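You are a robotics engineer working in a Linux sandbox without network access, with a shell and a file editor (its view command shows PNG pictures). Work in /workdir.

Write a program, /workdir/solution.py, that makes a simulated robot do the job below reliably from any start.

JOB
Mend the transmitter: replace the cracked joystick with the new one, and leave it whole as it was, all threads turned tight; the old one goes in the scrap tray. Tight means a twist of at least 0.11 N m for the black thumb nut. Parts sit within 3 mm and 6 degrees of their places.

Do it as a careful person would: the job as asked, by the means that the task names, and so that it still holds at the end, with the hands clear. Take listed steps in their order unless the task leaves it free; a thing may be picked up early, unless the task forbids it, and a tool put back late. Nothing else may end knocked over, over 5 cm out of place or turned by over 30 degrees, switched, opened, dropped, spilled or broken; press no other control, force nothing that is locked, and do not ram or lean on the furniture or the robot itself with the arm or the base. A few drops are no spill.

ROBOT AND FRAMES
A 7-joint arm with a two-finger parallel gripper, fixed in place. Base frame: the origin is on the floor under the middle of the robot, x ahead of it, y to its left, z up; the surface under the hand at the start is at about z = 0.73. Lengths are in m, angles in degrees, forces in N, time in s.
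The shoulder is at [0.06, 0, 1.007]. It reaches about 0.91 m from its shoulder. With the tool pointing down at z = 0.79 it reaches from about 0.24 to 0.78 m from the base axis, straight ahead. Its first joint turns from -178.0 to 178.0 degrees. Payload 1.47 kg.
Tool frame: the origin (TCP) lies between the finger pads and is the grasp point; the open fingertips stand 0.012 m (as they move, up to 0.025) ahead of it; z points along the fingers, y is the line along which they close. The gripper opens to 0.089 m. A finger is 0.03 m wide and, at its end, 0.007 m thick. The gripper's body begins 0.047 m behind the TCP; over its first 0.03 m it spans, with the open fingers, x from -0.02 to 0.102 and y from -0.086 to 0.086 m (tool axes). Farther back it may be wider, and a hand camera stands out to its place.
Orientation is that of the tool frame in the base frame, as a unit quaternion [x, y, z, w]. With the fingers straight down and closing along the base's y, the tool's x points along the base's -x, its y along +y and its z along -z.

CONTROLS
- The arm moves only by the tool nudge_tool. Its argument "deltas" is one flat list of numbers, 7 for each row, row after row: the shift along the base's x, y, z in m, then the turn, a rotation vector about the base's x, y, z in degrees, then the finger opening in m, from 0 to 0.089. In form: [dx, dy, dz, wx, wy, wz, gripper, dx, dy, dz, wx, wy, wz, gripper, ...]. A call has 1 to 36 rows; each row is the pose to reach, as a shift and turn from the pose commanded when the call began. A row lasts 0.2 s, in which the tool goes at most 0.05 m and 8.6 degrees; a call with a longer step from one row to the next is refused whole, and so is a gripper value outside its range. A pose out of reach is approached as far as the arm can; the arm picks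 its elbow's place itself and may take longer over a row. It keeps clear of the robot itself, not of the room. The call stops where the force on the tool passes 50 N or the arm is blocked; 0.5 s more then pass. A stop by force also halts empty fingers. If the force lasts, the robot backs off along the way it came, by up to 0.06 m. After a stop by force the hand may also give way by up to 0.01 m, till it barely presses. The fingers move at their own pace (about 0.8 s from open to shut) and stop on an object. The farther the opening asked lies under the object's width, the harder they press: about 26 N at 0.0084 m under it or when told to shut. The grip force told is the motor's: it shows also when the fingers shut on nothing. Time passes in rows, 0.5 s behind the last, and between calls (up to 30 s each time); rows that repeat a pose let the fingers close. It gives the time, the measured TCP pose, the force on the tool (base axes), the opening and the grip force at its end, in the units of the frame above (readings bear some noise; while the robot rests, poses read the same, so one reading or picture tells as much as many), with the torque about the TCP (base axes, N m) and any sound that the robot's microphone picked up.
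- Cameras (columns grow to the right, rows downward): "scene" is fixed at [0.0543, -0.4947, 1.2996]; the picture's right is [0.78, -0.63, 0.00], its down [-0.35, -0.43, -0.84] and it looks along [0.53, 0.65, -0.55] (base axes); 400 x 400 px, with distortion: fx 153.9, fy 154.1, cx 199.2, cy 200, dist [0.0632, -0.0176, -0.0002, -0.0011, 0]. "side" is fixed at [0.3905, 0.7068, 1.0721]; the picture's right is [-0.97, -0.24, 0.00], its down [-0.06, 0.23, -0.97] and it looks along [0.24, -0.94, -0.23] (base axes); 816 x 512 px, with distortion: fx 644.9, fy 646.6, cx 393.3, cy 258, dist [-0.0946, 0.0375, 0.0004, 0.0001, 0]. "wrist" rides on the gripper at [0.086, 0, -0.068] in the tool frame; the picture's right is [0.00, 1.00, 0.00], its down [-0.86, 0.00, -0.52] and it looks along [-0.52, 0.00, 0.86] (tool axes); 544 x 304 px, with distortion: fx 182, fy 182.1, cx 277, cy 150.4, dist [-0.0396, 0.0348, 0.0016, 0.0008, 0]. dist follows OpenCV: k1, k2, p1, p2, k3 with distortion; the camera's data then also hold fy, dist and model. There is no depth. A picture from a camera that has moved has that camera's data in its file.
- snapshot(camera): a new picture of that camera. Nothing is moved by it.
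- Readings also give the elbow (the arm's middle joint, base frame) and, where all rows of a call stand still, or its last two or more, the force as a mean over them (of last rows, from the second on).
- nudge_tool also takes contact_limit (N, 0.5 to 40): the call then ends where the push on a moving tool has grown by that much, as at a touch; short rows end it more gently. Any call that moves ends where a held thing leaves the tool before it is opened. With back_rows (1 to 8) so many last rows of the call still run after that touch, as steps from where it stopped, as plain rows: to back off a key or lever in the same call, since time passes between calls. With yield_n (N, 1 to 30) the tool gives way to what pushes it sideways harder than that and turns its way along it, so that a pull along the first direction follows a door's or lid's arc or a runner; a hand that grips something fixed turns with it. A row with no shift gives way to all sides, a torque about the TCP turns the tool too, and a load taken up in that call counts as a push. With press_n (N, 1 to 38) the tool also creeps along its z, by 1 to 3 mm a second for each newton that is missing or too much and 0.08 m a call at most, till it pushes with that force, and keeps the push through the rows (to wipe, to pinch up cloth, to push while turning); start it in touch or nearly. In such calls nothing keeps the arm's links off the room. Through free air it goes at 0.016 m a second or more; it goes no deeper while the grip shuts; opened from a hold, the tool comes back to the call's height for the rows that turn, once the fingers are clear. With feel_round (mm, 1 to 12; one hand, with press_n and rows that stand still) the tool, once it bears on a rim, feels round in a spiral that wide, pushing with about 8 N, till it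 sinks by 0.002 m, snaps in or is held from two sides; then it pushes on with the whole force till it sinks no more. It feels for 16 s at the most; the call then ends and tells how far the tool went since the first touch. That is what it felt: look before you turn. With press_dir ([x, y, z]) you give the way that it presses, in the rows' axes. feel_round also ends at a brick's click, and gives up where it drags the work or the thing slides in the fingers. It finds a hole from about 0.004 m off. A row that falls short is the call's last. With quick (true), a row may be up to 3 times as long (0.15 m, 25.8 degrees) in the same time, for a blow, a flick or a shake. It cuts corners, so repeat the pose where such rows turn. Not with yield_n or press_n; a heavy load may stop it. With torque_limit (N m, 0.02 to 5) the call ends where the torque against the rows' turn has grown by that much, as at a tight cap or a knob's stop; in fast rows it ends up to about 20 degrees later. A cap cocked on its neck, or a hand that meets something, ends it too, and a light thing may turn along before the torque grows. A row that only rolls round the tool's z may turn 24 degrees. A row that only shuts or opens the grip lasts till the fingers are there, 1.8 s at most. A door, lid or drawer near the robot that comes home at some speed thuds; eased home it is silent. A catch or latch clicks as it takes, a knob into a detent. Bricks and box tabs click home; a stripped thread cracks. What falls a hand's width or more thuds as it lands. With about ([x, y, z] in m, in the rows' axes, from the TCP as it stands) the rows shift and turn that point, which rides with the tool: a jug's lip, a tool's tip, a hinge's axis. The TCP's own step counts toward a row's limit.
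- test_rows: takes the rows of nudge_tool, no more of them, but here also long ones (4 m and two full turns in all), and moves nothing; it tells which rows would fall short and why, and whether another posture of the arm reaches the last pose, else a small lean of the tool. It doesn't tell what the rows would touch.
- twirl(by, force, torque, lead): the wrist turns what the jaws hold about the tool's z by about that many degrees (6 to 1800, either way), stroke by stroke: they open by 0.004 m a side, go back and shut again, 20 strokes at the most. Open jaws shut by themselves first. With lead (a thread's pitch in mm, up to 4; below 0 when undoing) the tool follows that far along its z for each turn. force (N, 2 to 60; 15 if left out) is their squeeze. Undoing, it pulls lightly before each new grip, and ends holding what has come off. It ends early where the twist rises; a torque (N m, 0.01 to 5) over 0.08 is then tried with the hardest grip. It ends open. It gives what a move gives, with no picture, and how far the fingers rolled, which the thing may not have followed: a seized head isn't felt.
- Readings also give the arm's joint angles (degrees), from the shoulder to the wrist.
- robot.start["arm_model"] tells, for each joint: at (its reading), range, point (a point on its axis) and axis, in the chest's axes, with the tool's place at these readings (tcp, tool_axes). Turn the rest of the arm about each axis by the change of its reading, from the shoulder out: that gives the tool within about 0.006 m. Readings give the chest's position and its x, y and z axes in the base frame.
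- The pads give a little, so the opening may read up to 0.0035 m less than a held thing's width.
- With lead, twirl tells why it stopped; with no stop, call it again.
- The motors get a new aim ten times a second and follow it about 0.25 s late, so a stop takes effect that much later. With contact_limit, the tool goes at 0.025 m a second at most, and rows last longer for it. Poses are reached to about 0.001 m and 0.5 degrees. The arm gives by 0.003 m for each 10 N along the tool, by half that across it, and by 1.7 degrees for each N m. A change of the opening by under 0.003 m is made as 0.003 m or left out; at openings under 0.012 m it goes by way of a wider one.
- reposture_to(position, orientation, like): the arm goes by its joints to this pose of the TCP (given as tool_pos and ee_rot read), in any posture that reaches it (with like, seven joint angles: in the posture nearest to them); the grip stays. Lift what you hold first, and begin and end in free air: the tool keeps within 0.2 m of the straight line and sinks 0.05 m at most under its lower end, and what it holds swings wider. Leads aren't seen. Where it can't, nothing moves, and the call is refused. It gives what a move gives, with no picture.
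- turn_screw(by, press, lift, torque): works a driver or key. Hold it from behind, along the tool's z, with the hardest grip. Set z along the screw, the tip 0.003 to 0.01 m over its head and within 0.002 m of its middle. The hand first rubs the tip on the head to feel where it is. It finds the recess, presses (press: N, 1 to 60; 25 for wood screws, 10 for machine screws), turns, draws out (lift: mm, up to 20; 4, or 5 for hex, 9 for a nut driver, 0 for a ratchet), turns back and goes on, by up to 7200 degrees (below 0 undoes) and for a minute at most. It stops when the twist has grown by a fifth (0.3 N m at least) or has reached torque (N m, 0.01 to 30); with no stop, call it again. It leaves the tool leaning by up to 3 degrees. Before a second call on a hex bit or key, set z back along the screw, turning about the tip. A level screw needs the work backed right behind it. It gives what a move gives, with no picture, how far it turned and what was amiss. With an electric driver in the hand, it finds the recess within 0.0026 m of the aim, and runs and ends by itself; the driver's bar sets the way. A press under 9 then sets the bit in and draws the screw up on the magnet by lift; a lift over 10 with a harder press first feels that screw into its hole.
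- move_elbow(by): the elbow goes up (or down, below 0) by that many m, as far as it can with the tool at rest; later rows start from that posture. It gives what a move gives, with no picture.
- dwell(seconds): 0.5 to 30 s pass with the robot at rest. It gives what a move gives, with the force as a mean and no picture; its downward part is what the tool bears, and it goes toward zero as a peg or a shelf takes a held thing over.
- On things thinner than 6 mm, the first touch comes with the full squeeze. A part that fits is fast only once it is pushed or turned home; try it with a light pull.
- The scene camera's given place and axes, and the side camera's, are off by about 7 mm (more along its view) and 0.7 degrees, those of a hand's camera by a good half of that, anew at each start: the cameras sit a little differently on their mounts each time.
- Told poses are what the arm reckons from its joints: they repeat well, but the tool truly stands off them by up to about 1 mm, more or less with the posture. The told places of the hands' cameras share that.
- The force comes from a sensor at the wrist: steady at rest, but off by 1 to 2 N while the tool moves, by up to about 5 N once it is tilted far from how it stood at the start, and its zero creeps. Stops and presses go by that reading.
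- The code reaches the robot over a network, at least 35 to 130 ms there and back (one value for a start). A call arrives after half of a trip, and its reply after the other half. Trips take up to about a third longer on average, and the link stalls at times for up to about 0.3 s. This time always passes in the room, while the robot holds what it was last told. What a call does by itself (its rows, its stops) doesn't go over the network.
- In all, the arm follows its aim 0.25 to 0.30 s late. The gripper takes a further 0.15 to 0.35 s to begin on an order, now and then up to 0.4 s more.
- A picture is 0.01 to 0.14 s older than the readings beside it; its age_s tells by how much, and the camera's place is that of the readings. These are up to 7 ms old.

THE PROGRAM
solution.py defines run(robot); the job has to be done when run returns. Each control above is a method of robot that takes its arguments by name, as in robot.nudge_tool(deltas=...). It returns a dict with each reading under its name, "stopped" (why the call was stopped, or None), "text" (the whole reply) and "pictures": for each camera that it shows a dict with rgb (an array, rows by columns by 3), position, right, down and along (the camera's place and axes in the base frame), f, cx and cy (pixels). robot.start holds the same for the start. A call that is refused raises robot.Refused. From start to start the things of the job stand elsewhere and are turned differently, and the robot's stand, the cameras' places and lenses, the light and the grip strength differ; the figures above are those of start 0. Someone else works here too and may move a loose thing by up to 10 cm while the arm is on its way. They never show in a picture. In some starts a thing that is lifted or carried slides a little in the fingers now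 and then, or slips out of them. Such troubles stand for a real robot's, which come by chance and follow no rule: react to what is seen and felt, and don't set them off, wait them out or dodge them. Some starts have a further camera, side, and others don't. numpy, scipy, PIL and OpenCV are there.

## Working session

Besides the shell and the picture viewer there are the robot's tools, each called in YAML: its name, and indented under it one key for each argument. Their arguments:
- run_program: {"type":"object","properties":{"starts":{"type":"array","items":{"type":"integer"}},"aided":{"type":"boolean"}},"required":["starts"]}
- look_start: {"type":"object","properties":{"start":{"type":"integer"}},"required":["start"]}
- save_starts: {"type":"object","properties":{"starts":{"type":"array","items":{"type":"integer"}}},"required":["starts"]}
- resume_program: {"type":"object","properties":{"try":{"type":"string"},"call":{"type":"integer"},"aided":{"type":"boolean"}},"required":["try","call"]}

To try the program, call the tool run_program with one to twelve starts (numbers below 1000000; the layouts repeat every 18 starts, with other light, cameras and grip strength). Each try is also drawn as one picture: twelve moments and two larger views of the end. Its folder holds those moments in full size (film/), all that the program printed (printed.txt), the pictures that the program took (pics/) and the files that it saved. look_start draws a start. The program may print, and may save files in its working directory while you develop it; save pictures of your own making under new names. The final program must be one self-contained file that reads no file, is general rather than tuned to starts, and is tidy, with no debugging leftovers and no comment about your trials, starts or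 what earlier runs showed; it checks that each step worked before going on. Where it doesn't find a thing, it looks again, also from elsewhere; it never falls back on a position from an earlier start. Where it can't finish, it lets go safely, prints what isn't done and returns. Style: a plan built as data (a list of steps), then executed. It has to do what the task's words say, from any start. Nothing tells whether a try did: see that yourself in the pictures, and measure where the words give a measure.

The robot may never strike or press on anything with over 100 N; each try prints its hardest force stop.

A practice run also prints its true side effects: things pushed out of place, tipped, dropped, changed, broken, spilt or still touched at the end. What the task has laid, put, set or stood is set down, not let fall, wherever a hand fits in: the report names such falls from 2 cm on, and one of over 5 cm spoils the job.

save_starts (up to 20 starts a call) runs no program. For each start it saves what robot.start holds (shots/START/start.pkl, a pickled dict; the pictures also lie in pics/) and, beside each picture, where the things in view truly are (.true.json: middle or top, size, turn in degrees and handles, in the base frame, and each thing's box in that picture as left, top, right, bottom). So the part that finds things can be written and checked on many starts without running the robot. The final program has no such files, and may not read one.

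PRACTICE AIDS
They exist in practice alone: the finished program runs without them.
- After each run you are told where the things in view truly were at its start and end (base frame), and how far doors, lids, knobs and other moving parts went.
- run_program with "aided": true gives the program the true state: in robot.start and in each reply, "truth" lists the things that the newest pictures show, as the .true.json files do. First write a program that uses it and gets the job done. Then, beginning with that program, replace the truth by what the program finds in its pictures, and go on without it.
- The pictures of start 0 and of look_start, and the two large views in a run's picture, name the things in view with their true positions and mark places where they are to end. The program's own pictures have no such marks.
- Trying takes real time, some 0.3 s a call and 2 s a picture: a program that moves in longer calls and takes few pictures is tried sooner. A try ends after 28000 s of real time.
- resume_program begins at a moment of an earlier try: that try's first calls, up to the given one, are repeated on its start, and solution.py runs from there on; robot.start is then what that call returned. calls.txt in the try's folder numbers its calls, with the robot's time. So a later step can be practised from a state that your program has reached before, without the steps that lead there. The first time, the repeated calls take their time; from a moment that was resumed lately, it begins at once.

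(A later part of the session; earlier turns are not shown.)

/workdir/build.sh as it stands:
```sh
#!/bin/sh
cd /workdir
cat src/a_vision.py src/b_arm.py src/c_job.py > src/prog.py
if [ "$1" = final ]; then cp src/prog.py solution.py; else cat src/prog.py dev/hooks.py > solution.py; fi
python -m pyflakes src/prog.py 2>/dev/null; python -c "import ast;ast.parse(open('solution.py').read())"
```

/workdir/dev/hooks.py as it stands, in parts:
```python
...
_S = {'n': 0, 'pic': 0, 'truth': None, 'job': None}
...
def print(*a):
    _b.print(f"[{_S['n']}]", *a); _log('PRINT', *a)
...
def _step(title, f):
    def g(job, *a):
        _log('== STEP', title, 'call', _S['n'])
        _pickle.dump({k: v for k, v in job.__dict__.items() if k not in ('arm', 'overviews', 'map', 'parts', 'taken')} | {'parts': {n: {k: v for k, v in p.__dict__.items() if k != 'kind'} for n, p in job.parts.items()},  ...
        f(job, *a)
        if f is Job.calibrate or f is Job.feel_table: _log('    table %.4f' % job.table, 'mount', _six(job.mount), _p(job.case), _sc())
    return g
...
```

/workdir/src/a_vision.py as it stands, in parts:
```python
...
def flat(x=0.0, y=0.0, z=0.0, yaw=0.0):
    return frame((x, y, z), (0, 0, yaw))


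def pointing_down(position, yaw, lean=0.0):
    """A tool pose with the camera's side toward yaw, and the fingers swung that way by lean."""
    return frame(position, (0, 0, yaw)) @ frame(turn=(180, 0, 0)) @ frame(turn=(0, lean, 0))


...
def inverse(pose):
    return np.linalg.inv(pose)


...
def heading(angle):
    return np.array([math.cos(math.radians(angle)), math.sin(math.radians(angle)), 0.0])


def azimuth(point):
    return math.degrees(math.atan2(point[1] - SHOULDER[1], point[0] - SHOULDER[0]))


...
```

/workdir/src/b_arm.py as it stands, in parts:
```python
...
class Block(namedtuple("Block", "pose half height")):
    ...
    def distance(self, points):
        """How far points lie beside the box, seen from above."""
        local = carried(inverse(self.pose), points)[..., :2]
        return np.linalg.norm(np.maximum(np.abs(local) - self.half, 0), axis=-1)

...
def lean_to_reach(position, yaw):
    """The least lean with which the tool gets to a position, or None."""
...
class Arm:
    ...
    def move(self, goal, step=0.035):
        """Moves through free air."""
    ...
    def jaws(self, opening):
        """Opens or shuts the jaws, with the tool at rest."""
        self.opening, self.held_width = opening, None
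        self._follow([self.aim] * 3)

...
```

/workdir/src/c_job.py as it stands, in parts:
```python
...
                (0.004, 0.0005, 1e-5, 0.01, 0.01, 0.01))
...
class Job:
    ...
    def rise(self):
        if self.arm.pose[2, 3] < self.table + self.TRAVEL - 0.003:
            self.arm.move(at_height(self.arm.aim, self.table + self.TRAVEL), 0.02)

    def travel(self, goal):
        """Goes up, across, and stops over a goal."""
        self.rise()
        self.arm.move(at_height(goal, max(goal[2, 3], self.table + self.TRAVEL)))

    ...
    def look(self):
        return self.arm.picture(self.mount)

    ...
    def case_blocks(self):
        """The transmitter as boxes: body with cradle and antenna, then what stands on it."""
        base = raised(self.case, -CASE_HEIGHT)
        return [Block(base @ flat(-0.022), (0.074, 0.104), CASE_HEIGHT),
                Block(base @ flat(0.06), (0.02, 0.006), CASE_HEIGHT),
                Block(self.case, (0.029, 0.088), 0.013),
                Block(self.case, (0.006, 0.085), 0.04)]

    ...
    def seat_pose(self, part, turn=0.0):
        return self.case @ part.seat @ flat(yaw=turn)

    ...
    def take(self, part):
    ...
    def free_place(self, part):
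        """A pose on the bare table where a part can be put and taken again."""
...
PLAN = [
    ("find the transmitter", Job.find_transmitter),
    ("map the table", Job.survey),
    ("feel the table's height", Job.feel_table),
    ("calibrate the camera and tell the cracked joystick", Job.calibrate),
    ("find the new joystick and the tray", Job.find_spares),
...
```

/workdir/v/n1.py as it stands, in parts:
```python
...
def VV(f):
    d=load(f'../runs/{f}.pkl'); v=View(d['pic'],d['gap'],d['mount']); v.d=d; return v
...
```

```bash
cd /workdir && cat src/c_job.py
```

```text
# ---------------------------------------------------------------- the parts

Kind = namedtuple("Kind", [
    "outline", "half", "height",    # its look and the box round it
    "width", "opening",             # its width in the jaws; the opening to come down round it
    "grip", "ledge",                # TCP over its underside; top of what the fingers stay over
    "symmetry",                     # the least turn about z that leaves it the same
    "colour", "colour_z", "length", "breadth",      # its patch of colour, as seen from above
    "room", "hover",                # free table round it when put aside; lift that clears its seat
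    "play"])                        # the shifts and turns in the jaws that a picture can tell apart

NUT_KIND = Kind(NUT, (0.009, 0.009), NUT_HEIGHT, 0.0172, 0.0255, 0.0275, 0.0, 30,
                stands_out, 0.008, (0.013, 0.036), (0.010, 0.028), 0.045, 0.017,
                (0.004, 0.0005, 1e-5, 0.01, 0.01, 0.01))
PLATE_KIND = Kind(PLATE, (0.0285, 0.088), 0.031, 0.0087, 0.021, 0.0405, PLATE_THICKNESS, 180,
                  is_orange, 0.012, (0.14, 0.22), (0.04, 0.085), 0.05, 0.029,
                  (0.004, 0.0005, 0.004, 1, 8, 2))
NEW_KIND = Kind(joystick_outline(TEAL), (0.023, 0.023), 0.056, 0.046, 0.058, 0.041, 0.0, 90,
                is_teal, 0.029, (0.025, 0.085), (0.02, 0.055), 0.07, 0.022,
                (0.004, 0.0005, 0.004, 1, 8, 2))
OLD_KIND = NEW_KIND._replace(outline=joystick_outline(2 * LIGHT), colour=is_tan, colour_z=0.024,
                             length=(0.035, 0.095), breadth=(0.035, 0.075))


class Part:
    def __init__(self, name, kind, seat, parking, seated=True):
        self.name, self.kind = name, kind
        self.seat = seat            # its place, in the transmitter's frame
        self.parking = parking      # where it is best put aside, in the same frame
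        self.seated = seated
        self.pose = None            # where it was last seen or held
        self.in_hand = None         # its pose in the tool's frame

    def block(self):
        return Block(self.pose, self.kind.half, self.kind.height)

    def hand_on(self, pose, lean=0.0):
        """The tool pose that grips the part when it stands at a pose."""
        kind = self.kind
        if not lean:
            return pose @ pointing_down((0, 0, kind.grip), 0)
        tips = kind.ledge + 0.003 + 0.015 * math.sin(math.radians(lean))
        return pose @ pointing_down((0, 0, tips), 0, lean) @ flat(z=-fingertip(kind.width))


# ---------------------------------------------------------------- the job

class Job:
    TRAVEL = 0.135          # TCP over the table: whatever hangs in the jaws clears the sticks
    SEEN = 0.6              # the least score of a fit that is believed
    TIGHT = 0.11            # N m

    def __init__(self, robot):
        self.arm = Arm(robot)
        self.mount = np.eye(4)
        self.table = TABLE_GUESS
        self.case = self.tray = self.map = None
        self.overviews = []
        self.taken = None
        self.parts = {
            "left nut": Part("left nut", NUT_KIND, flat(0, STUD_Y, PLATE_THICKNESS), (-0.15, 0.06)),
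            "right nut": Part("right nut", NUT_KIND, flat(0, -STUD_Y, PLATE_THICKNESS), (-0.15, -0.06)),
            "plate": Part("plate", PLATE_KIND, flat(), (-0.23, 0)),
            "old joystick": Part("old joystick", OLD_KIND, None, (-0.15, -0.16)),
            "new joystick": Part("new joystick", NEW_KIND, None, (-0.1, 0.19), seated=False)}

    # ------------------------------------------------------------ moving

    @property
    def held(self):
        return self.taken if self.arm.held_width else None

    def rise(self):
        if self.arm.pose[2, 3] < self.table + self.TRAVEL - 0.003:
            self.arm.move(at_height(self.arm.aim, self.table + self.TRAVEL), 0.02)

    def travel(self, goal):
        """Goes up, across, and stops over a goal."""
        self.rise()
        self.arm.move(at_height(goal, max(goal[2, 3], self.table + self.TRAVEL)))

    def descend(self, goal):
        """Goes down where nothing should be in the way."""
        if self.arm.feel_to(goal) and self.arm.feel_to(goal):
            raise Trouble("the hand met something on its way down")

    def lower(self, goal):
        """Lowers the held part till it rests; tells how far over the goal that is."""
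        for _ in range(3):
            touched = self.arm.feel_to(raised(goal, -0.004), 0.001, 3.0)
            left = self.arm.pose[2, 3] - goal[2, 3]
            if not touched or left < 0.0015:
                break
        return left

    def let_go(self):
        part = self.held
        part.pose = self.arm.pose @ part.in_hand
        self.arm.jaws(part.kind.opening)
        self.taken = None

    # ------------------------------------------------------------ looking

    def look(self):
        return self.arm.picture(self.mount)

    def overlook(self, angle):
        return pointing_down((*(SHOULDER + 0.56 * heading(angle))[:2], self.table + 0.32), angle, 20)

    def case_blocks(self):
        """The transmitter as boxes: body with cradle and antenna, then what stands on it."""
        base = raised(self.case, -CASE_HEIGHT)
        return [Block(base @ flat(-0.022), (0.074, 0.104), CASE_HEIGHT),
                Block(base @ flat(0.06), (0.02, 0.006), CASE_HEIGHT),
                Block(self.case, (0.029, 0.088), 0.013),
                Block(self.case, (0.006, 0.085), 0.04)]

    def blocks(self, but=None):
        """Everything known that stands on the table."""
        blocks = self.case_blocks() + [part.block() for part in self.parts.values()
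                                       if part.pose is not None and not part.seated and part is not but]
        return blocks + ([Block(self.tray, (0.055, 0.065), 0.024)] if self.tray is not None else [])

    def track(self, view):
        """Follows the transmitter, which has some play in its cradle."""
        if self.held:
            view.hide(Block(view.tool @ self.held.in_hand, self.held.kind.half, self.held.kind.height).corners())
        level = flat(*self.case[:2, 3], self.table + CASE_HEIGHT, yaw_of(self.case))
        found = fit([view], CASE_AND_PLATE if self.parts["plate"].seated else CASE, level,
                    (0.001, 0.001, 0.0004, 0.1, 0.1, 0.7))
        if found.score > self.SEEN:
            self.case = flat(*found.pose[:3, 3], yaw_of(found.pose))
        return found.score > self.SEEN

    def surfaces(self):
        """The boxes on whose tops a loose part may lie, highest first; the table is the last."""
        tops = [Block(self.case @ flat(-0.022, 0, -0.01), (0.068, 0.093), 0.01)]
        plate = self.parts["plate"]
        if plate.seated:
            tops.insert(0, Block(self.case, plate.kind.half, PLATE_THICKNESS))
        if self.tray is not None:
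            tops.append(Block(self.tray, (0.055, 0.065), 0.003))
        return tops + [Block(flat(z=self.table), (2.0, 2.0), 0.0)]

    def support(self, point):
        return next(top.pose[2, 3] + top.height for top in self.surfaces() if top.distance(point) == 0)

    def spot(self, part, view):
        """Seeks a loose part in a picture, and tells whether it is there."""
        kind = part.kind
        others = [other.pose for other in self.parts.values()
                  if other is not part and other.kind is kind and not other.seated]
        if kind is NEW_KIND:
            others.append(self.case @ flat(0, -self.parts["old joystick"].seat[1, 3]))
        turns = {30: (0,), 90: (0, 30, 60), 180: (0,)}[kind.symmetry]
        slack = (0.004, 0.004, 0.0003, 0.1, 0.1, 0.01 if kind is NUT_KIND else 12)

        def best(guesses):
            fits = [fit([view], kind.outline, guess, slack) for guess in guesses]
            return best_of(found for found in fits if found.score > (0.75 if kind is NUT_KIND else self.SEEN) and all(
                np.linalg.norm(found.pose[:2, 3] - other[:2, 3]) > 1.5 * kind.half[0] for other in others))

        found = best([] if part.pose is None else
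                     [flat(*part.pose[:2, 3], self.support(part.pose[:3, 3]), yaw_of(part.pose))])
        if found.score < 0.8:
            guesses = [at_height(patch, z) @ flat(yaw=turn)
                       for z in {top.pose[2, 3] + top.height for top in self.surfaces()}
                       for patch in blobs(view, kind.colour, z + kind.colour_z, kind.length, kind.breadth)
                       if self.support(patch[:3, 3]) == z for turn in turns]
            found = best_of([found, best(guesses)])
        if found.pose is not None:
            part.pose = flat(*found.pose[:3, 3], yaw_of(found.pose))
        return found.pose is not None

    def spot_tray(self, view):
        guesses = [at_height(patch, self.table) @ flat(yaw=turn) for turn in (0, 90)
                   for patch in blobs(view, is_red, self.table + 0.015, (0.10, 0.19), (0.07, 0.16))]
        found = best_of(fit([view], TRAY, guess, (0.008, 0.008, 0.001, 0.1, 0.1, 6), (9, 6, 4, 3, 2))
                        for guess in guesses + ([] if self.tray is None else [self.tray]))
        if found.score > self.SEEN:
            self.tray = flat(*found.pose[:2, 3], self.table, yaw_of(found.pose))
        return found.score > self.SEEN

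    def search(self, name, spot, last):
        """Looks for a thing from high over its last place, and then from elsewhere."""
        around = azimuth((self.case if last is None else last)[:3, 3])
        for turn in (0, 25, -25, 55, -55):
            self.travel(self.overlook(around + turn))
            if spot(self.look()):
                return
        raise Trouble(f"the {name} is nowhere to be seen")

    def locate(self, part):
        """Finds a loose part from where the hand is, or else from above."""
        if self.spot(part, self.look()):
            return
        self.rise()
        self.arm.opening = Arm.WIDE_OPEN
        for turn in (0, 70, -70):
            place, yaw = (*part.pose[:2, 3], self.table + 0.15), azimuth(part.pose[:3, 3]) + turn
            lean = lean_to_reach(place, yaw)
            if lean is not None:
                self.travel(pointing_down(place, yaw, lean))
                if self.spot(part, self.look()):
                    return
        if True:
            self.search(part.name, lambda view: self.spot(part, view), part.pose)

    def check_grip(self, view):
        """Measures how the held part sits in the fingers."""
        part = self.held
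        slack = part.kind.play
        guess = view.tool @ part.in_hand
        found = fit([view], part.kind.outline, guess, slack)
        if found.score < 0.8:
            found = best_of([found] + [fit([view], part.kind.outline, guess @ frame((x, 0, 0), (0, turn, 0)), slack)
                                       for x in (-0.008, -0.004, 0.004, 0.008) for turn in (-10, 0, 10)])
        if found.score < 0.5:
            raise Trouble(f"the {part.name} is not seen in the fingers as it should be")
        part.pose, part.in_hand = found.pose, inverse(view.tool) @ found.pose

    # ------------------------------------------------------------ taking and setting down

    def obstacles(self, but):
        return np.vstack([self.map.strangers()] + [block.top() for block in self.blocks(but)])

    def best_grasp(self, part, pose):
        """How to take a part that stands at a pose: the turn of its frame, the lean, and the clearance."""
        kind, obstacles, options = part.kind, self.obstacles(part), []
        for turn in range(0, 360, kind.symmetry):
            turned = pose @ flat(yaw=turn)
            roll = abs(wrapped(yaw_of(turned) - azimuth(pose[:3, 3])))
            lean = lean_to_reach((*pose[:2, 3], self.table + self.TRAVEL), yaw_of(turned))
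            if roll < 150 and lean is not None:
                clearance = hand_clearance(part.hand_on(turned, lean), kind.width + 0.014, obstacles)
                options.append((min(clearance, 0.012) - 3e-5 * roll - 1e-4 * lean, turn, lean, clearance))
        if not options:
            raise Trouble(f"the {part.name} is out of reach")
        return max(options)[1:]

    def take_loose(self, part):
        """Takes a part from where it lies; it is looked at again at each stage of the way down."""
        kind = part.kind
        self.rise()
        for _ in range(6):
            self.arm.opening = kind.width + 0.014
            turn, lean, _ = self.best_grasp(part, part.pose)
            part.pose = part.pose @ flat(yaw=turn)
            self.travel(part.hand_on(part.pose, lean))
            for height in (kind.height - kind.grip + 0.035 + 0.0003 * lean, 0.0):
                before = part.pose
                self.locate(part)
                shift, angle = mismatch(before, part.pose)
                if shift > 0.008 or angle > 12 or self.arm.pose[2, 3] > self.table + 0.2:
                    break
                self.descend(raised(part.hand_on(part.pose, lean), height))
            else:
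                before = part.pose
                if self.spot(part, self.look()) and mismatch(before, part.pose)[0] < 0.004:
                    return self.close_on(part)
            self.rise()
        raise Trouble(f"the {part.name} could not be taken")

    def close_on(self, part):
        self.arm.grip(part.kind.width)
        self.taken, part.seated = part, False
        part.in_hand = inverse(self.arm.pose) @ part.pose
        if part.kind is NUT_KIND:
            part.in_hand = inverse(part.hand_on(np.eye(4))) if tilt_of(self.arm.pose) < 1.5 else part.in_hand
        part.in_hand[1, 3] = 0.0
        self.check_grip(self.look())

    def seat_pose(self, part, turn=0.0):
        return self.case @ part.seat @ flat(yaw=turn)

    def hover_over_seat(self, part, turn=0.0):
        """Brings the open hand down round a part that sits on the transmitter."""
        self.rise()
        self.arm.opening = part.kind.opening
        self.travel(part.hand_on(self.seat_pose(part, turn)))
        if not self.track(self.look()):
            raise Trouble("the transmitter is not seen where it was")
        part.pose = self.seat_pose(part, turn)
        goal = raised(part.hand_on(part.pose), 0.0015 * (part.kind is NUT_KIND))
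        self.arm.move(at_height(goal, self.table + 0.118))
        self.descend(goal)

    def take(self, part):
        if self.held is part:
            return
        if not part.seated:
            self.take_loose(part)
        elif part.kind is NUT_KIND:
            self.unscrew(part)
        else:
            self.hover_over_seat(part)
            self.close_on(part)
            if self.arm.feel_to(raised(self.arm.aim, part.kind.hover), 0.002, 12.0):
                self.arm.feel_to(part.hand_on(self.seat_pose(part)), 0.001)
                self.let_go()
                part.seated = True
                raise Trouble(f"the {part.name} sticks")

    def free_place(self, part):
        """A pose on the bare table where a part can be put and taken again."""
        kind = part.kind
        points = self.map.points[(self.map.radius > 0.32) & (self.map.radius < 0.62)]
        length = (kind.half[1] - kind.half[0]) * self.case[:3, 1]
        room = np.min([self.map.room(points + k * length, self.blocks(part)) for k in (-1, -0.5, 0, 0.5, 1)], 0)
        points = points[room > kind.room]
        wish = carried(self.case, (*part.parking, 0))
        for point in points[np.argsort(np.linalg.norm(points - wish, axis=1))][:400:4]:
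            pose = flat(*point[:2], self.table, yaw_of(self.case))
            if hand_clearance(part.hand_on(pose), kind.width + 0.014, self.obstacles(part)) > 0.008:
                return pose
        raise Trouble(f"there is no room for the {part.name}")

    def is_bare(self, view, block):
        rgb, seen = view.colours(grid_of(block.pose, np.add(block.half, 0.015), 0.003))
        if seen.sum() < 20:
            return True
        return table_colour(rgb[seen], np.median(rgb[seen], 0)).mean() > 0.95

    def set_down(self, pose):
        """Sets the held part down at a pose under the hand, and lets go."""
        part = self.held
        goal = pose @ inverse(part.in_hand)
        self.descend(raised(goal, 0.012))
        if self.lower(goal) > 0.008:
            raise Trouble(f"the {part.name} came to rest on something")
        self.let_go()

    def park(self):
        """Puts the held part on the table."""
        part = self.held
        for _ in range(4):
            pose = self.free_place(part)
            self.travel(pose @ inverse(part.in_hand))
            view = self.look()
            try:
                self.check_grip(view)
            except Trouble as trouble:
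                print(trouble)
            view.hide(Block(view.tool @ part.in_hand, np.add(part.kind.half, 0.004), part.kind.height).corners())
            place = Block(pose, part.kind.half, 0.0)
            if self.is_bare(view, place):
                break
            self.map.mark(place, False)
        self.set_down(pose)
        self.rise()
        self.locate(part)

    # ------------------------------------------------------------ fitting

    def seating_goal(self, part, turn, first):
        """Looks, and gives the tool pose that puts the held part in its seat."""
        view = self.look()
        self.check_grip(view)
        self.track(view)
        seat = self.seat_pose(part, turn)
        goal = seat @ inverse(part.in_hand)
        shift, angle = mismatch(goal, part.hand_on(seat))
        if shift > 0.007 or angle > 6 or part.kind is NUT_KIND and mismatch(first, part.in_hand)[0] > 0.0009:
            raise Trouble(f"the {part.name} slid in the fingers")
        return goal

    def insert(self, part, turn=0.0, rest=0.0):
        """Lowers the held part into its seat, where it should come to rest that much over it."""
        first, hover = part.in_hand, part.kind.hover
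        self.travel(self.seat_pose(part, turn) @ inverse(first))
        self.descend(raised(self.seating_goal(part, turn, first), hover))
        for _ in range(4):
            goal = self.seating_goal(part, turn, first)
            self.arm.move(raised(goal, hover - 0.002))
            if abs(self.lower(raised(goal, rest))) < 0.0028:
                return
            self.arm.move(raised(goal, hover), 0.005)
        raise Trouble(f"the {part.name} does not go into its seat")

    def turn_for(self, nut, way):
        """The hand's turn at a stud that leaves the wrist room for strokes this way round."""
        return wrapped(azimuth(self.seat_pose(nut)[:3, 3]) - 25 * way - yaw_of(self.case))

    def recentre(self, nut, turn):
        """Puts the open jaws back on the stud's axis."""
        goal = raised(nut.hand_on(self.seat_pose(nut, turn)), 0.0015)
        self.arm.move(at_height(goal, np.clip(self.arm.pose[2, 3], goal[2, 3], goal[2, 3] + 0.004)))

    def unscrew(self, nut):
        turn = self.turn_for(nut, 1)
        self.hover_over_seat(nut, turn)
        for force in (30, 30, 30, 60, 60):
            self.arm.twirl(by=-900, force=force, lead=-THREAD_PITCH)
            if self.arm.grips(nut.kind.width):
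                self.arm.grip(nut.kind.width)
                self.taken, nut.seated = nut, False
                nut.in_hand = inverse(nut.hand_on(np.eye(4)))
                if not self.arm.feel_to(raised(self.arm.aim, 0.012), 0.001, 6.0):
                    return
                self.let_go()
                nut.seated = True
            self.recentre(nut, turn)
        raise Trouble(f"the {nut.name} does not come off")

    def height_of_nut(self, nut):
        """How far a nut on its stud stands over its seat, as seen from the hand."""
        view = self.look()
        self.track(view)
        rim = circle((0, 0, 0.0127), 0.00833, -LIGHT, FAR, 0.001)
        found = best_of(fit([view], rim, raised(self.seat_pose(nut), z), (0.0002, 0.0002, 0.003, 0.01, 0.01, 0.01))
                        for z in (0.0, 0.003, 0.006))
        if found.score < 0.5:
            raise Trouble(f"the {nut.name} is not seen on its stud")
        return found.pose[2, 3] - self.seat_pose(nut)[2, 3]

    # ------------------------------------------------------------ the steps

    def find_transmitter(self):
        self.arm.jaws(Arm.WIDE_OPEN)
        first = azimuth(self.arm.pose[:3, 3])
        self.arm.unfold_to(self.overlook(first))
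        for turn in (0, 35, -35, 70, -70):
            self.arm.move(self.overlook(first + turn))
            found = self.spot_transmitter(self.look())
            if found.score > 0.75:
                self.case = found.pose
                return
        raise Trouble("the transmitter is nowhere to be seen")

    def spot_transmitter(self, view):
        top = self.table + CASE_HEIGHT
        found = best_of(
            fit([view], CASE_AND_PLATE, at_height(patch, top) @ flat(yaw=turn), (0.005, 0.005, 0.004, 0.3, 0.3, 3))
            for patch in blobs(view, is_orange, top + PLATE_THICKNESS, PLATE_KIND.length, PLATE_KIND.breadth)
            for turn in (0, 180))
        return found._replace(pose=flat(*found.pose[:2, 3], top, yaw_of(found.pose))) if found.score else found

    def survey(self):
        self.overviews = []
        for turn in (-24, 0, 24):
            self.arm.move(self.overlook(azimuth(self.case[:3, 3]) + turn))
            self.overviews.append(self.look())
        self.map = TableMap(self.overviews, self.table)

    def feel_table(self):
        goal = self.free_place(self.parts["left nut"]) @ pointing_down((0, 0, 0), 0)
        self.arm.opening = 0.02
        self.travel(goal)
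        self.arm.move(raised(goal, 0.09))
        for step in (0.002, 0.0005):
            if not self.arm.feel_to(goal, step, 3.0):
                raise Trouble("the table was not felt")
            level = self.arm.pose[2, 3] - fingertip(self.arm.gap)
            self.arm.move(raised(self.arm.aim, 0.003))
        if abs(level - TABLE_GUESS) > 0.015:
            raise Trouble("what was felt is not the table")
        self.table = level
        self.case = at_height(self.case, level + CASE_HEIGHT)

    def calibrate(self):
        self.rise()
        self.arm.opening = Arm.WIDE_OPEN
        views = []
        for x, y, yaw in ((-0.04, 0.08, 0), (-0.02, -0.02, 90), (0, 0, 135),
                          (-0.04, -0.08, 0), (-0.02, 0.02, -90), (0, 0, -135)):
            self.travel(self.case @ pointing_down((x, y, self.TRAVEL - CASE_HEIGHT), yaw))
            views.append(self.look())
        found = fit(views, CASE_AND_PLATE, self.case, (0.01, 0.01, 1e-5, 0.05, 0.05, 3),
                    (14, 12, 9, 6, 4, 3, 2, 2), (0.005,) * 3 + (0.3,) * 3)
        if found.score < 0.8:
            raise Trouble("the pictures of the transmitter do not agree")
        self.case, self.mount = flat(*found.pose[:3, 3], yaw_of(found.pose)), found.mount
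        for view in views + self.overviews:
            view.mount = self.mount
        self.pick_cracked(views)

    def pick_cracked(self, views):
        """The cracked joystick is the one whose ring lacks the colour of a sound one."""
        def soundness(side):
            ring = carried(self.case, circle((0, side * POCKET_Y, 0.0128), 0.016, TEAL).points)[None]
            return np.mean([is_teal(view.colours(ring)[0]).mean() for view in views])

        side = min((LEFT, RIGHT), key=soundness)
        for name in ("old joystick", "new joystick"):
            self.parts[name].seat = flat(0, side * POCKET_Y, -POCKET_DEPTH, 90 * side)

    def find_spares(self):
        new = self.parts["new joystick"]
        if not any(self.spot(new, view) for view in reversed(self.overviews)):
            self.search(new.name, lambda view: self.spot(new, view), None)
        if not any(self.spot_tray(view) for view in self.overviews):
            self.search("tray", self.spot_tray, None)
        self.map = TableMap(self.overviews, self.table)
        for block in self.blocks():
            self.map.mark(block, True, 0.025)

    def put_aside(self, name):
        part = self.parts[name]
        if not part.seated:
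            self.locate(part)
            if self.case_blocks()[0].distance(part.pose[:3, 3]) > 0.02:
                return
        self.take(part)
        self.park()

    def scrap(self, name):
        part = self.parts[name]
        self.take(part)
        for _ in range(4):
            pose, lean = self.place_in_tray()
            self.travel(part.hand_on(pose) @ frame(turn=(0, lean, 0)))
            view, before = self.look(), self.tray
            self.check_grip(view)
            view.hide(part.block().corners())
            if not self.spot_tray(view):
                self.search("tray", self.spot_tray, self.tray)
            elif mismatch(before, self.tray)[0] < 0.01:
                break
        else:
            raise Trouble("the tray is not where it was seen")
        pose, lean = self.place_in_tray()
        tipped = raised(pose, 0.023 * math.sin(math.radians(lean))) @ frame(turn=(0, -lean, 0))
        self.set_down(tipped)
        self.rise()
        self.locate(part)
        if Block(self.tray, (0.035, 0.045), 0).distance(part.pose[:3, 3]) > 0:
            raise Trouble(f"the {name} is not in the tray")

    def place_in_tray(self):
        """A pose on the tray's floor, square with its walls, and the lean that it takes to reach it."""
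        outward = azimuth(self.tray[:3, 3])
        pose = flat(*self.tray[:2, 3], self.table + 0.003, outward + wrapped(yaw_of(self.tray) - outward, 90))
        pose = pose @ flat(-np.clip(np.linalg.norm(pose[:2, 3] - SHOULDER[:2]) - 0.66, 0, 0.02))
        lean = lean_to_reach((*pose[:2, 3], self.table + self.TRAVEL), yaw_of(pose))
        if lean is None:
            raise Trouble("the tray is out of reach")
        return pose, lean

    def fit_part(self, name):
        part = self.parts[name]
        self.travel(part.hand_on(self.seat_pose(part)))
        self.track(self.look())
        self.take(part)
        if tilt_of(self.arm.pose) > 1.5:
            self.park()
            self.take(part)
        self.insert(part)
        self.let_go()
        self.rise()
        view = self.look()
        self.track(view)
        found = fit([view], part.kind.outline, self.seat_pose(part), (0.002, 0.002, 0.002, 2, 2, 3))
        shift, angle = mismatch(found.pose, self.seat_pose(part))
        if found.score < self.SEEN or shift > 0.002 or angle > 3:
            raise Trouble(f"the {name} does not sit in its place")
        part.seated = True

    def screw_on(self, name):
        nut = self.parts[name]
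        turn = self.turn_for(nut, -1)
        if nut.seated:
            self.hover_over_seat(nut, turn)
        else:
            self.take(nut)
            self.insert(nut, turn, rest=0.005)
            nut.seated, self.taken = True, None
        for _ in range(5):
            reply = self.arm.twirl(by=900, force=15, lead=THREAD_PITCH, torque=0.15)
            self.recentre(nut, turn)
            if "twist" in (reply["stopped"] or ""):
                break
        self.rise()
        if self.height_of_nut(nut) > 0.002:
            raise Trouble(f"the {name} has not run down")

    def tighten(self, name):
        """Turns the nut on until the fingers ride over its corners, and reads the twist."""
        nut = self.parts[name]
        self.hover_over_seat(nut, self.turn_for(nut, -1))
        zero = self.arm.twist
        self.arm.jaws(0.0)
        twists = [self.arm.roll(4) - zero for _ in range(28)]
        self.arm.jaws(nut.kind.opening)
        self.rise()
        twist = np.convolve(twists, np.ones(3) / 3, "valid").max()
        print(f"the {name} holds against {twist:.2f} N m")
        if twist < 1.15 * self.TIGHT:
            raise Trouble(f"the {name} is not tight")

    def withdraw(self):
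        self.rise()
        self.arm.opening = Arm.WIDE_OPEN
        self.arm.move(self.overlook(azimuth(self.case[:3, 3])))

    def recover(self):
        """Leaves the hand empty and high, with whatever it held set down on the table."""
        if self.held:
            self.park()
        elif self.taken:
            self.taken.pose, self.taken = self.arm.pose @ self.taken.in_hand, None
        self.arm.jaws(min(max(self.arm.opening, self.arm.gap + 0.008), Arm.WIDE_OPEN))
        self.rise()


PLAN = [
    ("find the transmitter", Job.find_transmitter),
    ("map the table", Job.survey),
    ("feel the table's height", Job.feel_table),
    ("calibrate the camera and tell the cracked joystick", Job.calibrate),
    ("find the new joystick and the tray", Job.find_spares),
    ("take the left nut off", Job.put_aside, "left nut"),
    ("take the right nut off", Job.put_aside, "right nut"),
    ("take the face plate off", Job.put_aside, "plate"),
    ("put the cracked joystick in the tray", Job.scrap, "old joystick"),
    ("fit the new joystick", Job.fit_part, "new joystick"),
    ("put the face plate back", Job.fit_part, "plate"),
    ("screw the left nut on", Job.screw_on, "left nut"),
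    ("screw the right nut on", Job.screw_on, "right nut"),
    ("tighten the left nut", Job.tighten, "left nut"),
    ("tighten the right nut", Job.tighten, "right nut"),
    ("take the hand away", Job.withdraw),
]
ATTEMPTS = 5


def attempt(robot, action, *arguments):
    """Runs an action, and tells whether it went through."""
    try:
        action(*arguments)
    except (Trouble, robot.Refused) as trouble:
        print("trouble:", trouble)
        return False
    return True


def run(robot):
    job = Job(robot)
    for index, (title, action, *arguments) in enumerate(PLAN):
        for _ in range(ATTEMPTS):
            if attempt(robot, action, job, *arguments):
                break
            any(attempt(robot, job.recover) for _ in range(3))
        else:
            print("not done:", "; ".join(step[0] for step in PLAN[index:]))
            return
    print("done: the transmitter is mended")
```

```bash
cd /workdir && cat dev/hooks.py && cat dev/lib.py | head -80 && cat dev/e13.py && cat v/n1.py v/t1.py v/sum.py v/show.sh && ls . v dev | head -120
```

```text
# ======== dev hooks ========
import json as _json, pickle as _pickle, traceback as _tb, builtins as _b, time as _time
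_LOG = open('log.txt', 'w')
_S = {'n': 0, 'pic': 0, 'truth': None, 'job': None}
def _log(*a):
    _LOG.write(' '.join(str(x) for x in a) + '\n'); _LOG.flush()
def print(*a):
    _b.print(f"[{_S['n']}]", *a); _log('PRINT', *a)
def _six(p): return '(%.1f %.1f %.1f | %.1f %.1f %.1f)' % (*(p[:3, 3] * 1e3), *turn_of(p))
def _p(p): return None if p is None else '(%.1f %.1f %.1f y%.1f t%.1f)' % (*(p[:3, 3] * 1e3), yaw_of(p), tilt_of(p))
class _Spy:
    def __init__(s, r): s._r = r; s.start = r.start; s.Refused = r.Refused
    def __getattr__(s, name):
        f = getattr(s._r, name)
        def call(**kw):
            _S['n'] += 1
            rep = f(**kw)
            if name == 'snapshot':
                _S['pic'] += 1
                t = rep.get('truth') or []
                if isinstance(t, dict): t = t.get('things', [])
                _S['truth'] = t
                j = _S['job']
                _pickle.dump({'pic': rep['pictures']['wrist'], 'gap': j.arm.gap, 'mount': j.mount, 'truth': t, 'case': j.case, 'table': j.table}, open('p%03d.pkl' % _S['n'], 'wb'))
                _log(_S['n'], 'snap', ' '.join('%s%s y%d t%d' % (x['name'].replace('joystick', 'joy').replace('black thumb ', '').replace('orange face ', '').replace('grey transmitter', 'tx').replace(' ', '_'), [round(c * 1e3) for c in x['centre'][:2]] + [round(x['foot_top_z'][0] * 1e3)], x['yaw'], x.get('tilt', 0)) for x in t if 'centre' in x and 'foot_top_z' in x and x['name'] != 'joystick'))
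            elif 'tool_pos' in rep:
                P = frame(rep['tool_pos'], Rotation.from_quat(rep['ee_rot']).as_rotvec(degrees=True))
                _log(_S['n'], name[:5], {k: v for k, v in kw.items() if k not in ('deltas', 'position', 'orientation', 'like')} or '', 't%.0f' % rep['time_s'], _p(P), 'g', rep['finger_gap'], 'F', rep['contact_force'], 'Tz', rep['ft_torque'][2], 'j', [round(x) for x in rep['joint angles']], rep.get('fingers rolled', ''), ('STOP ' + rep['stopped'][:90]) if rep['stopped'] else '', ' '.join(l for l in rep['text'].split('\n') if 'sound' in l or 'heard' in l))
            return rep
        return call
def _wrap(name, after):
    f = getattr(Job, name)
    def g(self, *a, **k):
        r = f(self, *a, **k); _log('   ', name, after(self, r, *a)); return r
    setattr(Job, name, g)
_fit0 = fit
def fit(*a, **k):
    r = _fit0(*a, **k); _S['scores'] = _S.get('scores', []) + [round(float(r.score), 2)]; return r
def _sc():
    s = sorted(_S.get('scores', []), reverse=True); _S['scores'] = []; return s[:4], len(s)
_wrap('track', lambda j, r, *a: (bool(r), _p(j.case), _sc()))
_wrap('spot', lambda j, r, part, v: (part.name, r, _p(part.pose), _sc()))
_wrap('spot_tray', lambda j, r, v: (bool(r), _p(j.tray), _sc()))
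_wrap('check_grip', lambda j, r, v: (j.held.name, _six(inverse(inverse(j.held.hand_on(np.eye(4)))) @ j.held.in_hand), _p(j.held.pose), _sc()))
_wrap('lower', lambda j, r, g: '%.1f' % (r * 1e3))
_wrap('height_of_nut', lambda j, r, n: ('%.1f' % (r * 1e3), _sc()))
_wrap('best_grasp', lambda j, r, *a: r)
_wrap('free_place', lambda j, r, *a: _p(r))
_init0 = Job.__init__
def _init(self, robot):
    _init0(self, robot); _S['job'] = self
Job.__init__ = _init
def _step(title, f):
    def g(job, *a):
        _log('== STEP', title, 'call', _S['n'])
        _pickle.dump({k: v for k, v in job.__dict__.items() if k not in ('arm', 'overviews', 'map', 'parts', 'taken')} | {'parts': {n: {k: v for k, v in p.__dict__.items() if k != 'kind'} for n, p in job.parts.items()}, 'bare': None if job.map is None else np.packbits(job.map.bare)}, open('state%03d.pkl' % _S['n'], 'wb'))
        f(job, *a)
        if f is Job.calibrate or f is Job.feel_table: _log('    table %.4f' % job.table, 'mount', _six(job.mount), _p(job.case), _sc())
    return g
PLAN = [(t, _step(t, f), *a) for t, f, *a in PLAN]
_run0 = run
def run(robot):
    t0 = _time.process_time()
    try: _run0(_Spy(robot))
    except Exception:
        _log(_tb.format_exc()); _b.print(_tb.format_exc()[-900:])
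    _log('cpu', _time.process_time() - t0)
import math, pickle, time
import numpy as np
from scipy.spatial.transform import Rotation as Rot

def down(yaw, tilt=0.0):
    """tool x (camera side) points to azimuth yaw; tilt>0 swings the fingers toward the camera side's opposite"""
    return Rot.from_euler('z', yaw, degrees=True) * Rot.from_euler('x', 180, degrees=True) * Rot.from_euler('y', tilt, degrees=True)

class Arm:
    def __init__(s, robot):
        s.r = robot; s.last = robot.start; s.grip = 0.089; s.n=0; s.log=[]
    @property
    def pos(s): return np.array(s.last['tool_pos'])
    @property
    def rot(s): return Rot.from_quat(s.last['ee_rot'])
    @property
    def yaw(s):
        m = s.rot.as_matrix(); return math.degrees(math.atan2(m[1,0], m[0,0]))
    def note(s, tag, rep, full=False):
        s.n+=1
        if 'tool_pos' in rep: s.last = rep
        if full: print(s.n, tag, 'KEYS', list(rep), list(rep.get('pictures') or {}), '\n', rep['text'])
        else:
            print(s.n, tag, 't', rep.get('time_s'), 'p', rep.get('tool_pos'), 'yaw %.1f'%s.yaw, 'F', rep.get('contact_force'), 'T', rep.get('ft_torque'), 'gap', rep.get('finger_gap'), rep.get('grasp_force'), 'j', rep.get('joint angles'), 'STOP' if rep.get('stopped') else '', rep.get('stopped') or '')
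        return rep
    def rows(s, p, R, grip, step=0.04, turn=8.0, hold=0):
        d = np.asarray(p) - s.pos
        w = (R * s.rot.inv()).as_rotvec(degrees=True)
        n = max(1, math.ceil(np.linalg.norm(d)/step), math.ceil(np.linalg.norm(w)/turn))
        out=[]
        for i in list(range(1, n+1))+[n]*hold:
            out += list(d*i/n) + list(w*i/n) + [grip]
        return [float(x) for x in out]
    def go(s, p, R=None, grip=None, step=0.04, turn=8.0, hold=0, full=False, **kw):
        if R is None: R = s.rot
        if grip is not None: s.grip = grip
        return s.note('go', s.r.nudge_tool(deltas=s.rows(p,R,s.grip,step,turn,hold), **kw), full)
    def rel(s, d, grip=None, n=1, w=(0,0,0), hold=0, full=False, **kw):
        if grip is not None: s.grip = grip
        out=[]
        for i in list(range(1, n+1))+[n]*hold:
            out += [float(x*i/n) for x in d] + [float(x*i/n) for x in w] + [s.grip]
        return s.note('rel', s.r.nudge_tool(deltas=out, **kw), full)
    def snap(s, tag, cam='wrist', full=False):
        rep = s.r.snapshot(camera=cam)
        if full: print(list(rep), rep['text'])
        pickle.dump({'pic':rep['pictures'][cam], 'pos':s.last['tool_pos'], 'rot':s.last['ee_rot'], 'gap':s.last['finger_gap'], 'truth':rep.get('truth')}, open(f'{tag}.pkl','wb'))
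        return rep
def things(rep):
    t = rep['truth']
    if isinstance(t, dict): t = t.get('things', t)
    return t
def show(rep, names=('nut',)):
    for t in things(rep):
        if any(n in t['name'] for n in names): print('    ', t['name'], t.get('centre'), t['yaw'], t.get('tilt'), t.get('foot_top_z'))
def spin(a, to):
    """turn about vertical via j7=0 side"""
    d = to - a.yaw
    n = max(1, math.ceil(abs(d)/20))
    a.rel([0,0,0], n=n, w=(0,0,d))
def tip(gap): return 0.012+math.sqrt(0.055**2-(gap/2-0.0089)**2)-0.04204
def run(robot):
    a = Arm(robot); a.grip=0.0
    a.note=lambda tag,rep,full=False: (setattr(a,'last',rep),rep)[1]
    def st(tag,r):
        t=[t for t in things(a.snap('x')) if 'nut' in t['name']]
        t=min(t,key=lambda t:np.linalg.norm(np.array(t['centre'])-a.pos))
        print(tag,r['time_s'],r['tool_pos'],r['finger_gap'],r['contact_force'],np.round((np.array(t['centre'])-a.pos)*1e3,1),t['tilt'],(r['stopped'] or '')[:150])
    p0=a.pos.copy()
    for off in ((0,0),(0.001,0.001),(-0.003,0.001),(-0.001,-0.0025)):
        a.go(p0+[0,0,0.004]+np.r_[off,0]*(1 if off!=(0,0) else 0) if off==(0,0) else np.r_[a.pos[:2],p0[2]+0.004],step=0.004,hold=1)
        a.go(p0+[0,0,0.004]+np.r_[off,0],step=0.004,hold=1)
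        r=a.rel([0,0,-0.012],n=12,contact_limit=3.0); st('touch',r)
        r=a.rel([0,0,0],n=3,press_n=5.0,feel_round=3.0); st('feel',r)
import sys,pickle; sys.path.insert(0,'../src')
from prog import *
def load(f): return pickle.load(open(f,'rb'))
def VV(f):
    d=load(f'../runs/{f}.pkl'); v=View(d['pic'],d['gap'],d['mount']); v.d=d; return v
def crop(v,p,r=24,sc=7,g=.55):
    c=v.project(np.array(p)).round().astype(int)
    im=np.pad(np.clip(v.rgb,0,255),((300,300),(300,300),(0,0)))[c[1]+300-r:c[1]+300+r,c[0]+300-r:c[0]+300+r,::-1]
    if im.shape[:2]!=(2*r,2*r): im=np.zeros((2*r,2*r,3))
    im=(255*(im/255.)**g).astype(np.uint8)
    return cv2.resize(im,None,fx=sc,fy=sc,interpolation=cv2.INTER_CUBIC)
def tile(ims,cols):
    ims=ims+[ims[0]*0]*(-len(ims)%cols)
    return np.vstack([np.hstack(ims[i:i+cols]) for i in range(0,len(ims),cols)])
def nuts(v): return [t for t in v.d['truth'] if 'nut' in t['name']]
if __name__=='__main__':
    ims=[]
    for f,k in (('014_start2/p046',0),('014_start2/p048',0),('014_start2/p066',1),('014_start2/p071',1),('014_start2/p073',1),('014_start2/p075',1),('014_start0/p149',0),('014_start0/p151',0)):
        v=VV(f); t=nuts(v)[k]; print(f,t); ims.append(crop(v,t['centre']))
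    cv2.imwrite('../a.png',tile(ims,4))
import sys,pickle; sys.path.insert(0,'../src')
from prog import *
def load(f): return pickle.load(open(f,'rb'))
D,X=load('dims.pkl')
def mnt(s): return frame(X[s][8:11],np.degrees(X[s][11:14]))
def V(f,s=0,m=None):
    d=load(f'../runs/{f}.pkl'); v=View(d['pic'],d['gap'],mnt(s) if m is None else m); v.d=d; return v
def draw(v,items,sc=2,mask=True):
    im=np.clip(v.rgb,0,255).astype(np.uint8)[...,::-1].copy()
    im=(255*(im/255.)**.7).astype(np.uint8)
    if mask:
        e=cv2.morphologyEx(v.clear,cv2.MORPH_GRADIENT,np.ones((2,2),np.uint8))>0; im[e]=(255,0,255)
    im=cv2.resize(im,None,fx=sc,fy=sc,interpolation=cv2.INTER_CUBIC)
    for o,pose in items:
        P,px,n,real=v.edges(o,pose,v.mount,2); q=v.project(carried(pose,P)); r=np.sum((q-px)*n,1)
        for a,e,k in zip(q,r,real): cv2.circle(im,tuple(np.round((a+.5)*sc-.5).astype(int)),1 if sc>1.5 else 0,(0,255,0) if abs(e)<.8 and k else (0,0,255),-1)
    return im
def tile(ims,cols):
    ims=ims+[ims[0]*0]*(-len(ims)%cols)
    return np.vstack([np.hstack(ims[i:i+cols]) for i in range(0,len(ims),cols)])
np.set_printoptions(precision=2,suppress=True,linewidth=200)
def six(p): return np.r_[p[:3,3]*1e3,turn_of(p)]
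if __name__=='__main__':
    ims=[draw(V(f,s),[],1) for f,s in (('002_start0/g0',0),('002_start0/g20',0),('002_start0/g40',0),('002_start0/g60',0),('011_start0/c4',0),('011_start3/c4',3),('011_start6/c4',6),('005_start0/h1',0),('006_start0/b8',0))]
    cv2.imwrite('../a.png',tile(ims,3))
    v=V('011_start0/c4'); print(v.tool[:3,3]*1e3,v.d['pos'],Rotation.from_matrix(v.tool[:3,:3]).as_quat(),v.d['rot'])
    import time
    for names in (['c1','c4','c5'],['c1','c2','c4','c5','c6'],['c2','c4','c6'],['c1','c2','c3','c4','c5','c6']):
        E=[];t0=time.time()
        for s in range(12):
            vs=[V(f'011_start{s}/{n}',s,np.eye(4)) for n in names]
            g=flat(X[s][0]+.004,X[s][1]-.003,.770,math.degrees(X[s][2])+1.5)
            f=fit(vs,CASE_AND_PLATE,g,(.01,.01,1e-5,.1,.1,5),(12,9,6,4,3,2,2),(.005,)*3+(.5,)*3)
            # error of a point 5 cm under the TCP
            P=carried(inverse(CAMERA_IN_TOOL),[0,0,.06]); e=CAMERA_IN_TOOL[:3,:3]@(carried(f.mount@inverse(mnt(s)),P)-P)
            E.append(np.r_[e*1e3,(f.pose[:2,3]-X[s][:2])*1e3,yaw_of(f.pose)-math.degrees(X[s][2]),f.score])
        E=np.array(E); print(names,'mean',E.mean(0),'max',np.abs(E).max(0),E[:,-1].min(),time.time()-t0)
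import sys,re,glob
for d in sorted(glob.glob('/workdir/runs/%s_start*'%sys.argv[1]),key=lambda x:int(x.split('start')[-1])):
    L=open(d+'/log.txt').read().split('\n')
    print('##',d.split('/')[-1],[l[4:70] for l in L if 'mount (' in l][-1:])
    print('  lower',[l.split()[1] for l in L if l.startswith('    lower')],'h',[l.split("'")[1] for l in L if 'height_of' in l])
    print('  twirl',[re.search(r'\] (-?[\d.]+) (STOP.{0,14})?',l[l.index(' j ['):]).group(0)[2:].replace('STOP it has come','off').replace('STOP the twist at','T').replace('.0 ','') for l in L if ' twirl ' in l])
    J=[eval(l[l.index(' j [')+3:l.index(']',l.index(' j ['))+1]) for l in L if ' j [' in l]
    print('  max|j3|',max(abs(j[2]) for j in J),'min j6',min(j[5] for j in J),'min j4',min(j[3] for j in J),'max j4',max(j[3] for j in J),'sounds',[l.split()[0]+l[l.rindex(']')+1:][-70:] for l in L if 'sound' in l or 'heard' in l][:5])
#!/bin/sh
# show.sh run from to [keep-regex]
awk -v a=$2 -v b=$3 '$1 ~ /^[0-9]+$/ {n=$1} n>=a && n<=b' /workdir/runs/$1/log.txt | python3 -c "
import sys,re
keep='${4:-nut}'
for l in sys.stdin:
    l=l.rstrip()
    if ' snap ' in l:
        l=l.split()[0]+' snap '+' '.join(m.group(0) for m in re.finditer(r'\S+\[[^]]*\] y-?\d+ t\d+',l) if re.search(keep,m.group(0).split('[')[0]))
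    l=re.sub(r' j \[[^]]*\]','',l); l=re.sub(r'stopped in row (\d+): the force on the tool changed.*',r'row \1',l); l=l.replace(\"{'contact_limit': \",'{').replace('np.float64','')
    print(l[:170])
"
.:
a.png
b.png
build.sh
c.png
crop.py
dev
lst.py
pics
runs
shots
solution.py
src
start0
v

dev:
e1.py
e10.py
e11.py
e12.py
e13.py
e2.py
e3.py
e4.py
e5.py
e6.py
e7.py
e8.py
e9.py
hooks.py
lib.py
mont.py

v:
base.py
dims.pkl
eng.py
fitdims.py
n1.py
n2.py
n3.py
o1.py
o2.py
show.sh
sum.py
t1.py
t2.py
t3.py
t4.py
t5.py
```

```bash
cd /workdir && ls runs | tail -30 | tr '\n' ' ' && cd v && python -c "
from n1 import *
import glob
f=sorted(glob.glob('../runs/017_start1/p1[2-3]*.pkl')); print([x[-8:-4] for x in f])
v=VV('017_start1/'+f[0][-8:-4])
for t in v.d['truth']: print(t)
ims=[]
for r,k,nm in (('017_start1/'+f[0][-8:-4],0,'new'),):
    pass
" | cut -c1-330
```

```text
011_start10 011_start11 011_start2 011_start3 011_start4 011_start5 011_start6 011_start7 011_start8 011_start9 012_start0 013_start0 014_start0 014_start2 014_start9 015_start9 016_start2 017_start1 017_start10 017_start11 017_start12 017_start13 017_start14 017_start3 017_start4 017_start5 017_start6 017_start7 017_start8 018_start3 ['p122', 'p124', 'p126', 'p128', 'p130', 'p132', 'p134', 'p136', 'p138']
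{'name': 'new joystick', 'centre': [0.499, -0.451, 0.788], 'size': [0.046, 0.046, 0.056], 'yaw': 45.0, 'tilt': 20, 'foot_top_z': [0.754, 0.822]}
{'name': 'joystick', 'centre': [0.44, -0.509, 0.782], 'size': [0.046, 0.046, 0.056], 'yaw': -135.0, 'tilt': 0, 'foot_top_z': [0.754, 0.81]}
{'name': 'orange face plate', 'centre': [0.304, -0.321, 0.745], 'size': [0.176, 0.057, 0.031], 'yaw': -135.0, 'tilt': 0, 'foot_top_z': [0.73, 0.761]}
{'name': 'black thumb nut', 'centre': [0.403, -0.334, 0.736], 'size': [0.018, 0.018, 0.013], 'yaw': 68.0, 'tilt': 0, 'foot_top_z': [0.73, 0.743]}
{'name': 'black thumb nut', 'centre': [0.318, -0.419, 0.736], 'size': [0.018, 0.018, 0.013], 'yaw': 67.0, 'tilt': 0, 'foot_top_z': [0.73, 0.743]}
{'name': 'cracked joystick', 'centre': [0.276, -0.661, 0.761], 'size': [0.046, 0.046, 0.056], 'yaw': 148.0, 'tilt': 0, 'foot_top_z': [0.733, 0.789]}
{'name': 'scrap tray inside', 'top': [0.293, -0.672, 0.733], 'size': [0.122, 0.102], 'yaw': -122.0}
{'name': 'grey transmitter', 'centre': [0.463, -0.478, 0.765], 'size': [0.186, 0.168, 0.058], 'yaw': -135.0, 'tilt': 0, 'foot_top_z': [0.736, 0.794]}
{'name': 'transmitter leaflet', 'centre': [0.708, -0.596, 0.863], 'size': [0.42, 0.193, 0.265], 'yaw': -143.0, 'tilt': 0, 'foot_top_z': [0.73, 0.995]}
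{'name': 'scrap tray', 'centre': [0.293, -0.672, 0.742], 'size': [0.13, 0.11, 0.024], 'yaw': -122.0, 'tilt': 0, 'foot_top_z': [0.73, 0.754]}
```

```bash
cd /workdir && cat > dev/x1.py <<'EOF'

# ======== experiment: tumble parts and picture them ========
_rng = np.random.default_rng(int(_time.time() * 1e3) % 2 ** 31)
_NAME = {'left nut': 'black thumb nut', 'right nut': 'black thumb nut', 'plate': 'orange face plate', 'old joystick': 'cracked joystick', 'new joystick': 'new joystick'}
_DATA = []
def _true(job, part, near):
    c = [t for t in _S['truth'] if t['name'] == _NAME[part.name]]
    return min(c, key=lambda t: np.linalg.norm(np.array(t['centre'][:2]) - near[:2])) if c else None
def _ring(job, place, back, z, turns):
    ns = []
    for turn in turns:
        yaw = azimuth(place) + turn
        p = (*(place + back * heading(yaw))[:2], z)
        lean = lean_to_reach(p, yaw)
        if lean is None or lean > 20: continue
        job.arm.move(pointing_down(p, yaw, lean)); job.look(); ns.append(_S['n'])
    return ns
def _drop(job, name, where):
    part = job.parts[name]
    job.take(part)
    a = _rng.uniform(0, 360)
    if where == 'seat':
        r = _rng.uniform(0.002, 0.006 if part.kind is NUT_KIND else 0.022)
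        goal = flat(*r * heading(a)) @ job.seat_pose(part, _rng.uniform(-6, 6)) @ inverse(part.in_hand)
        job.travel(goal)
    elif where == 'edge':
        e = [(-0.09, _rng.uniform(-.07, .07)), (_rng.uniform(-.07, .02), 0.093), (_rng.uniform(-.07, .02), -0.093)][_rng.integers(3)]
        goal = job.case @ flat(e[0] + _rng.uniform(-.006, .006), e[1] + _rng.uniform(-.006, .006), 0, _rng.uniform(-60, 60)) @ inverse(part.in_hand)
        job.travel(goal)
    else:
        pose = job.free_place(part)
        goal = pointing_down((*pose[:2, 3], job.table + .1), azimuth(pose[:3, 3]) + _rng.uniform(-40, 40), _rng.uniform(45, 62))
        job.travel(goal); job.arm.move(goal)
    hand = job.arm.pose.copy()
    job.arm.jaws(0.07); job.taken = None
    job.rise(); job.arm.opening = 0.089
    high = _ring(job, hand[:3, 3], 0.05, job.table + job.TRAVEL + .01, (-120, 0, 120))
    t = _true(job, part, hand[:3, 3]); close = []
    _b.print(name, where, t and (np.round((np.array(t['centre']) - hand[:3, 3]) * 1e3), t['tilt'], t['foot_top_z']))
    if t:
        c = np.array(t['centre']); job.arm.opening = 0.02
        part.pose = flat(*c[:2], t['foot_top_z'][0], t['yaw'])
        onc = job.case_blocks()[0].distance(c) < 0.03
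        z = max(t['foot_top_z'][1] + 0.04, job.table + (0.117 if onc else 0.06))
        job.travel(pointing_down((*c[:2], z), azimuth(c) + 120, 0))
        close = _ring(job, c, 0.02, z, (144, 72, 0, -72, -144))
    _DATA.append(dict(name=name, where=where, hand=hand, high=high, close=close, truth=t, tray=job.tray, parts={n: (p.pose, p.seated, p.seat) for n, p in job.parts.items()}))
    _pickle.dump(_DATA, open('data.pkl', 'wb'))
    job.rise()
def _d(name, *where): return ('drop', _step('drop ' + name, _drop), name, str(_rng.choice(where)))
_k = _rng.integers(3)
if _k == 0: PLAN = PLAN[:5] + [_d('left nut', 'seat'), _d('right nut', 'seat'), _d('new joystick', 'edge', 'lean')]
elif _k == 1: PLAN = PLAN[:8] + [_d('old joystick', 'seat', 'edge'), _d('new joystick', 'seat', 'edge'), _d('left nut', 'edge'), _d('right nut', 'lean'), _d('plate', 'edge', 'lean')]
else: PLAN = PLAN[:7] + [_d('plate', 'seat'), _d('left nut', 'edge'), _d('right nut', 'lean'), _d('new joystick', 'edge', 'lean')]
ATTEMPTS = 2
EOF
./build.sh && cat dev/x1.py >> solution.py
```

```text
(no output)
```

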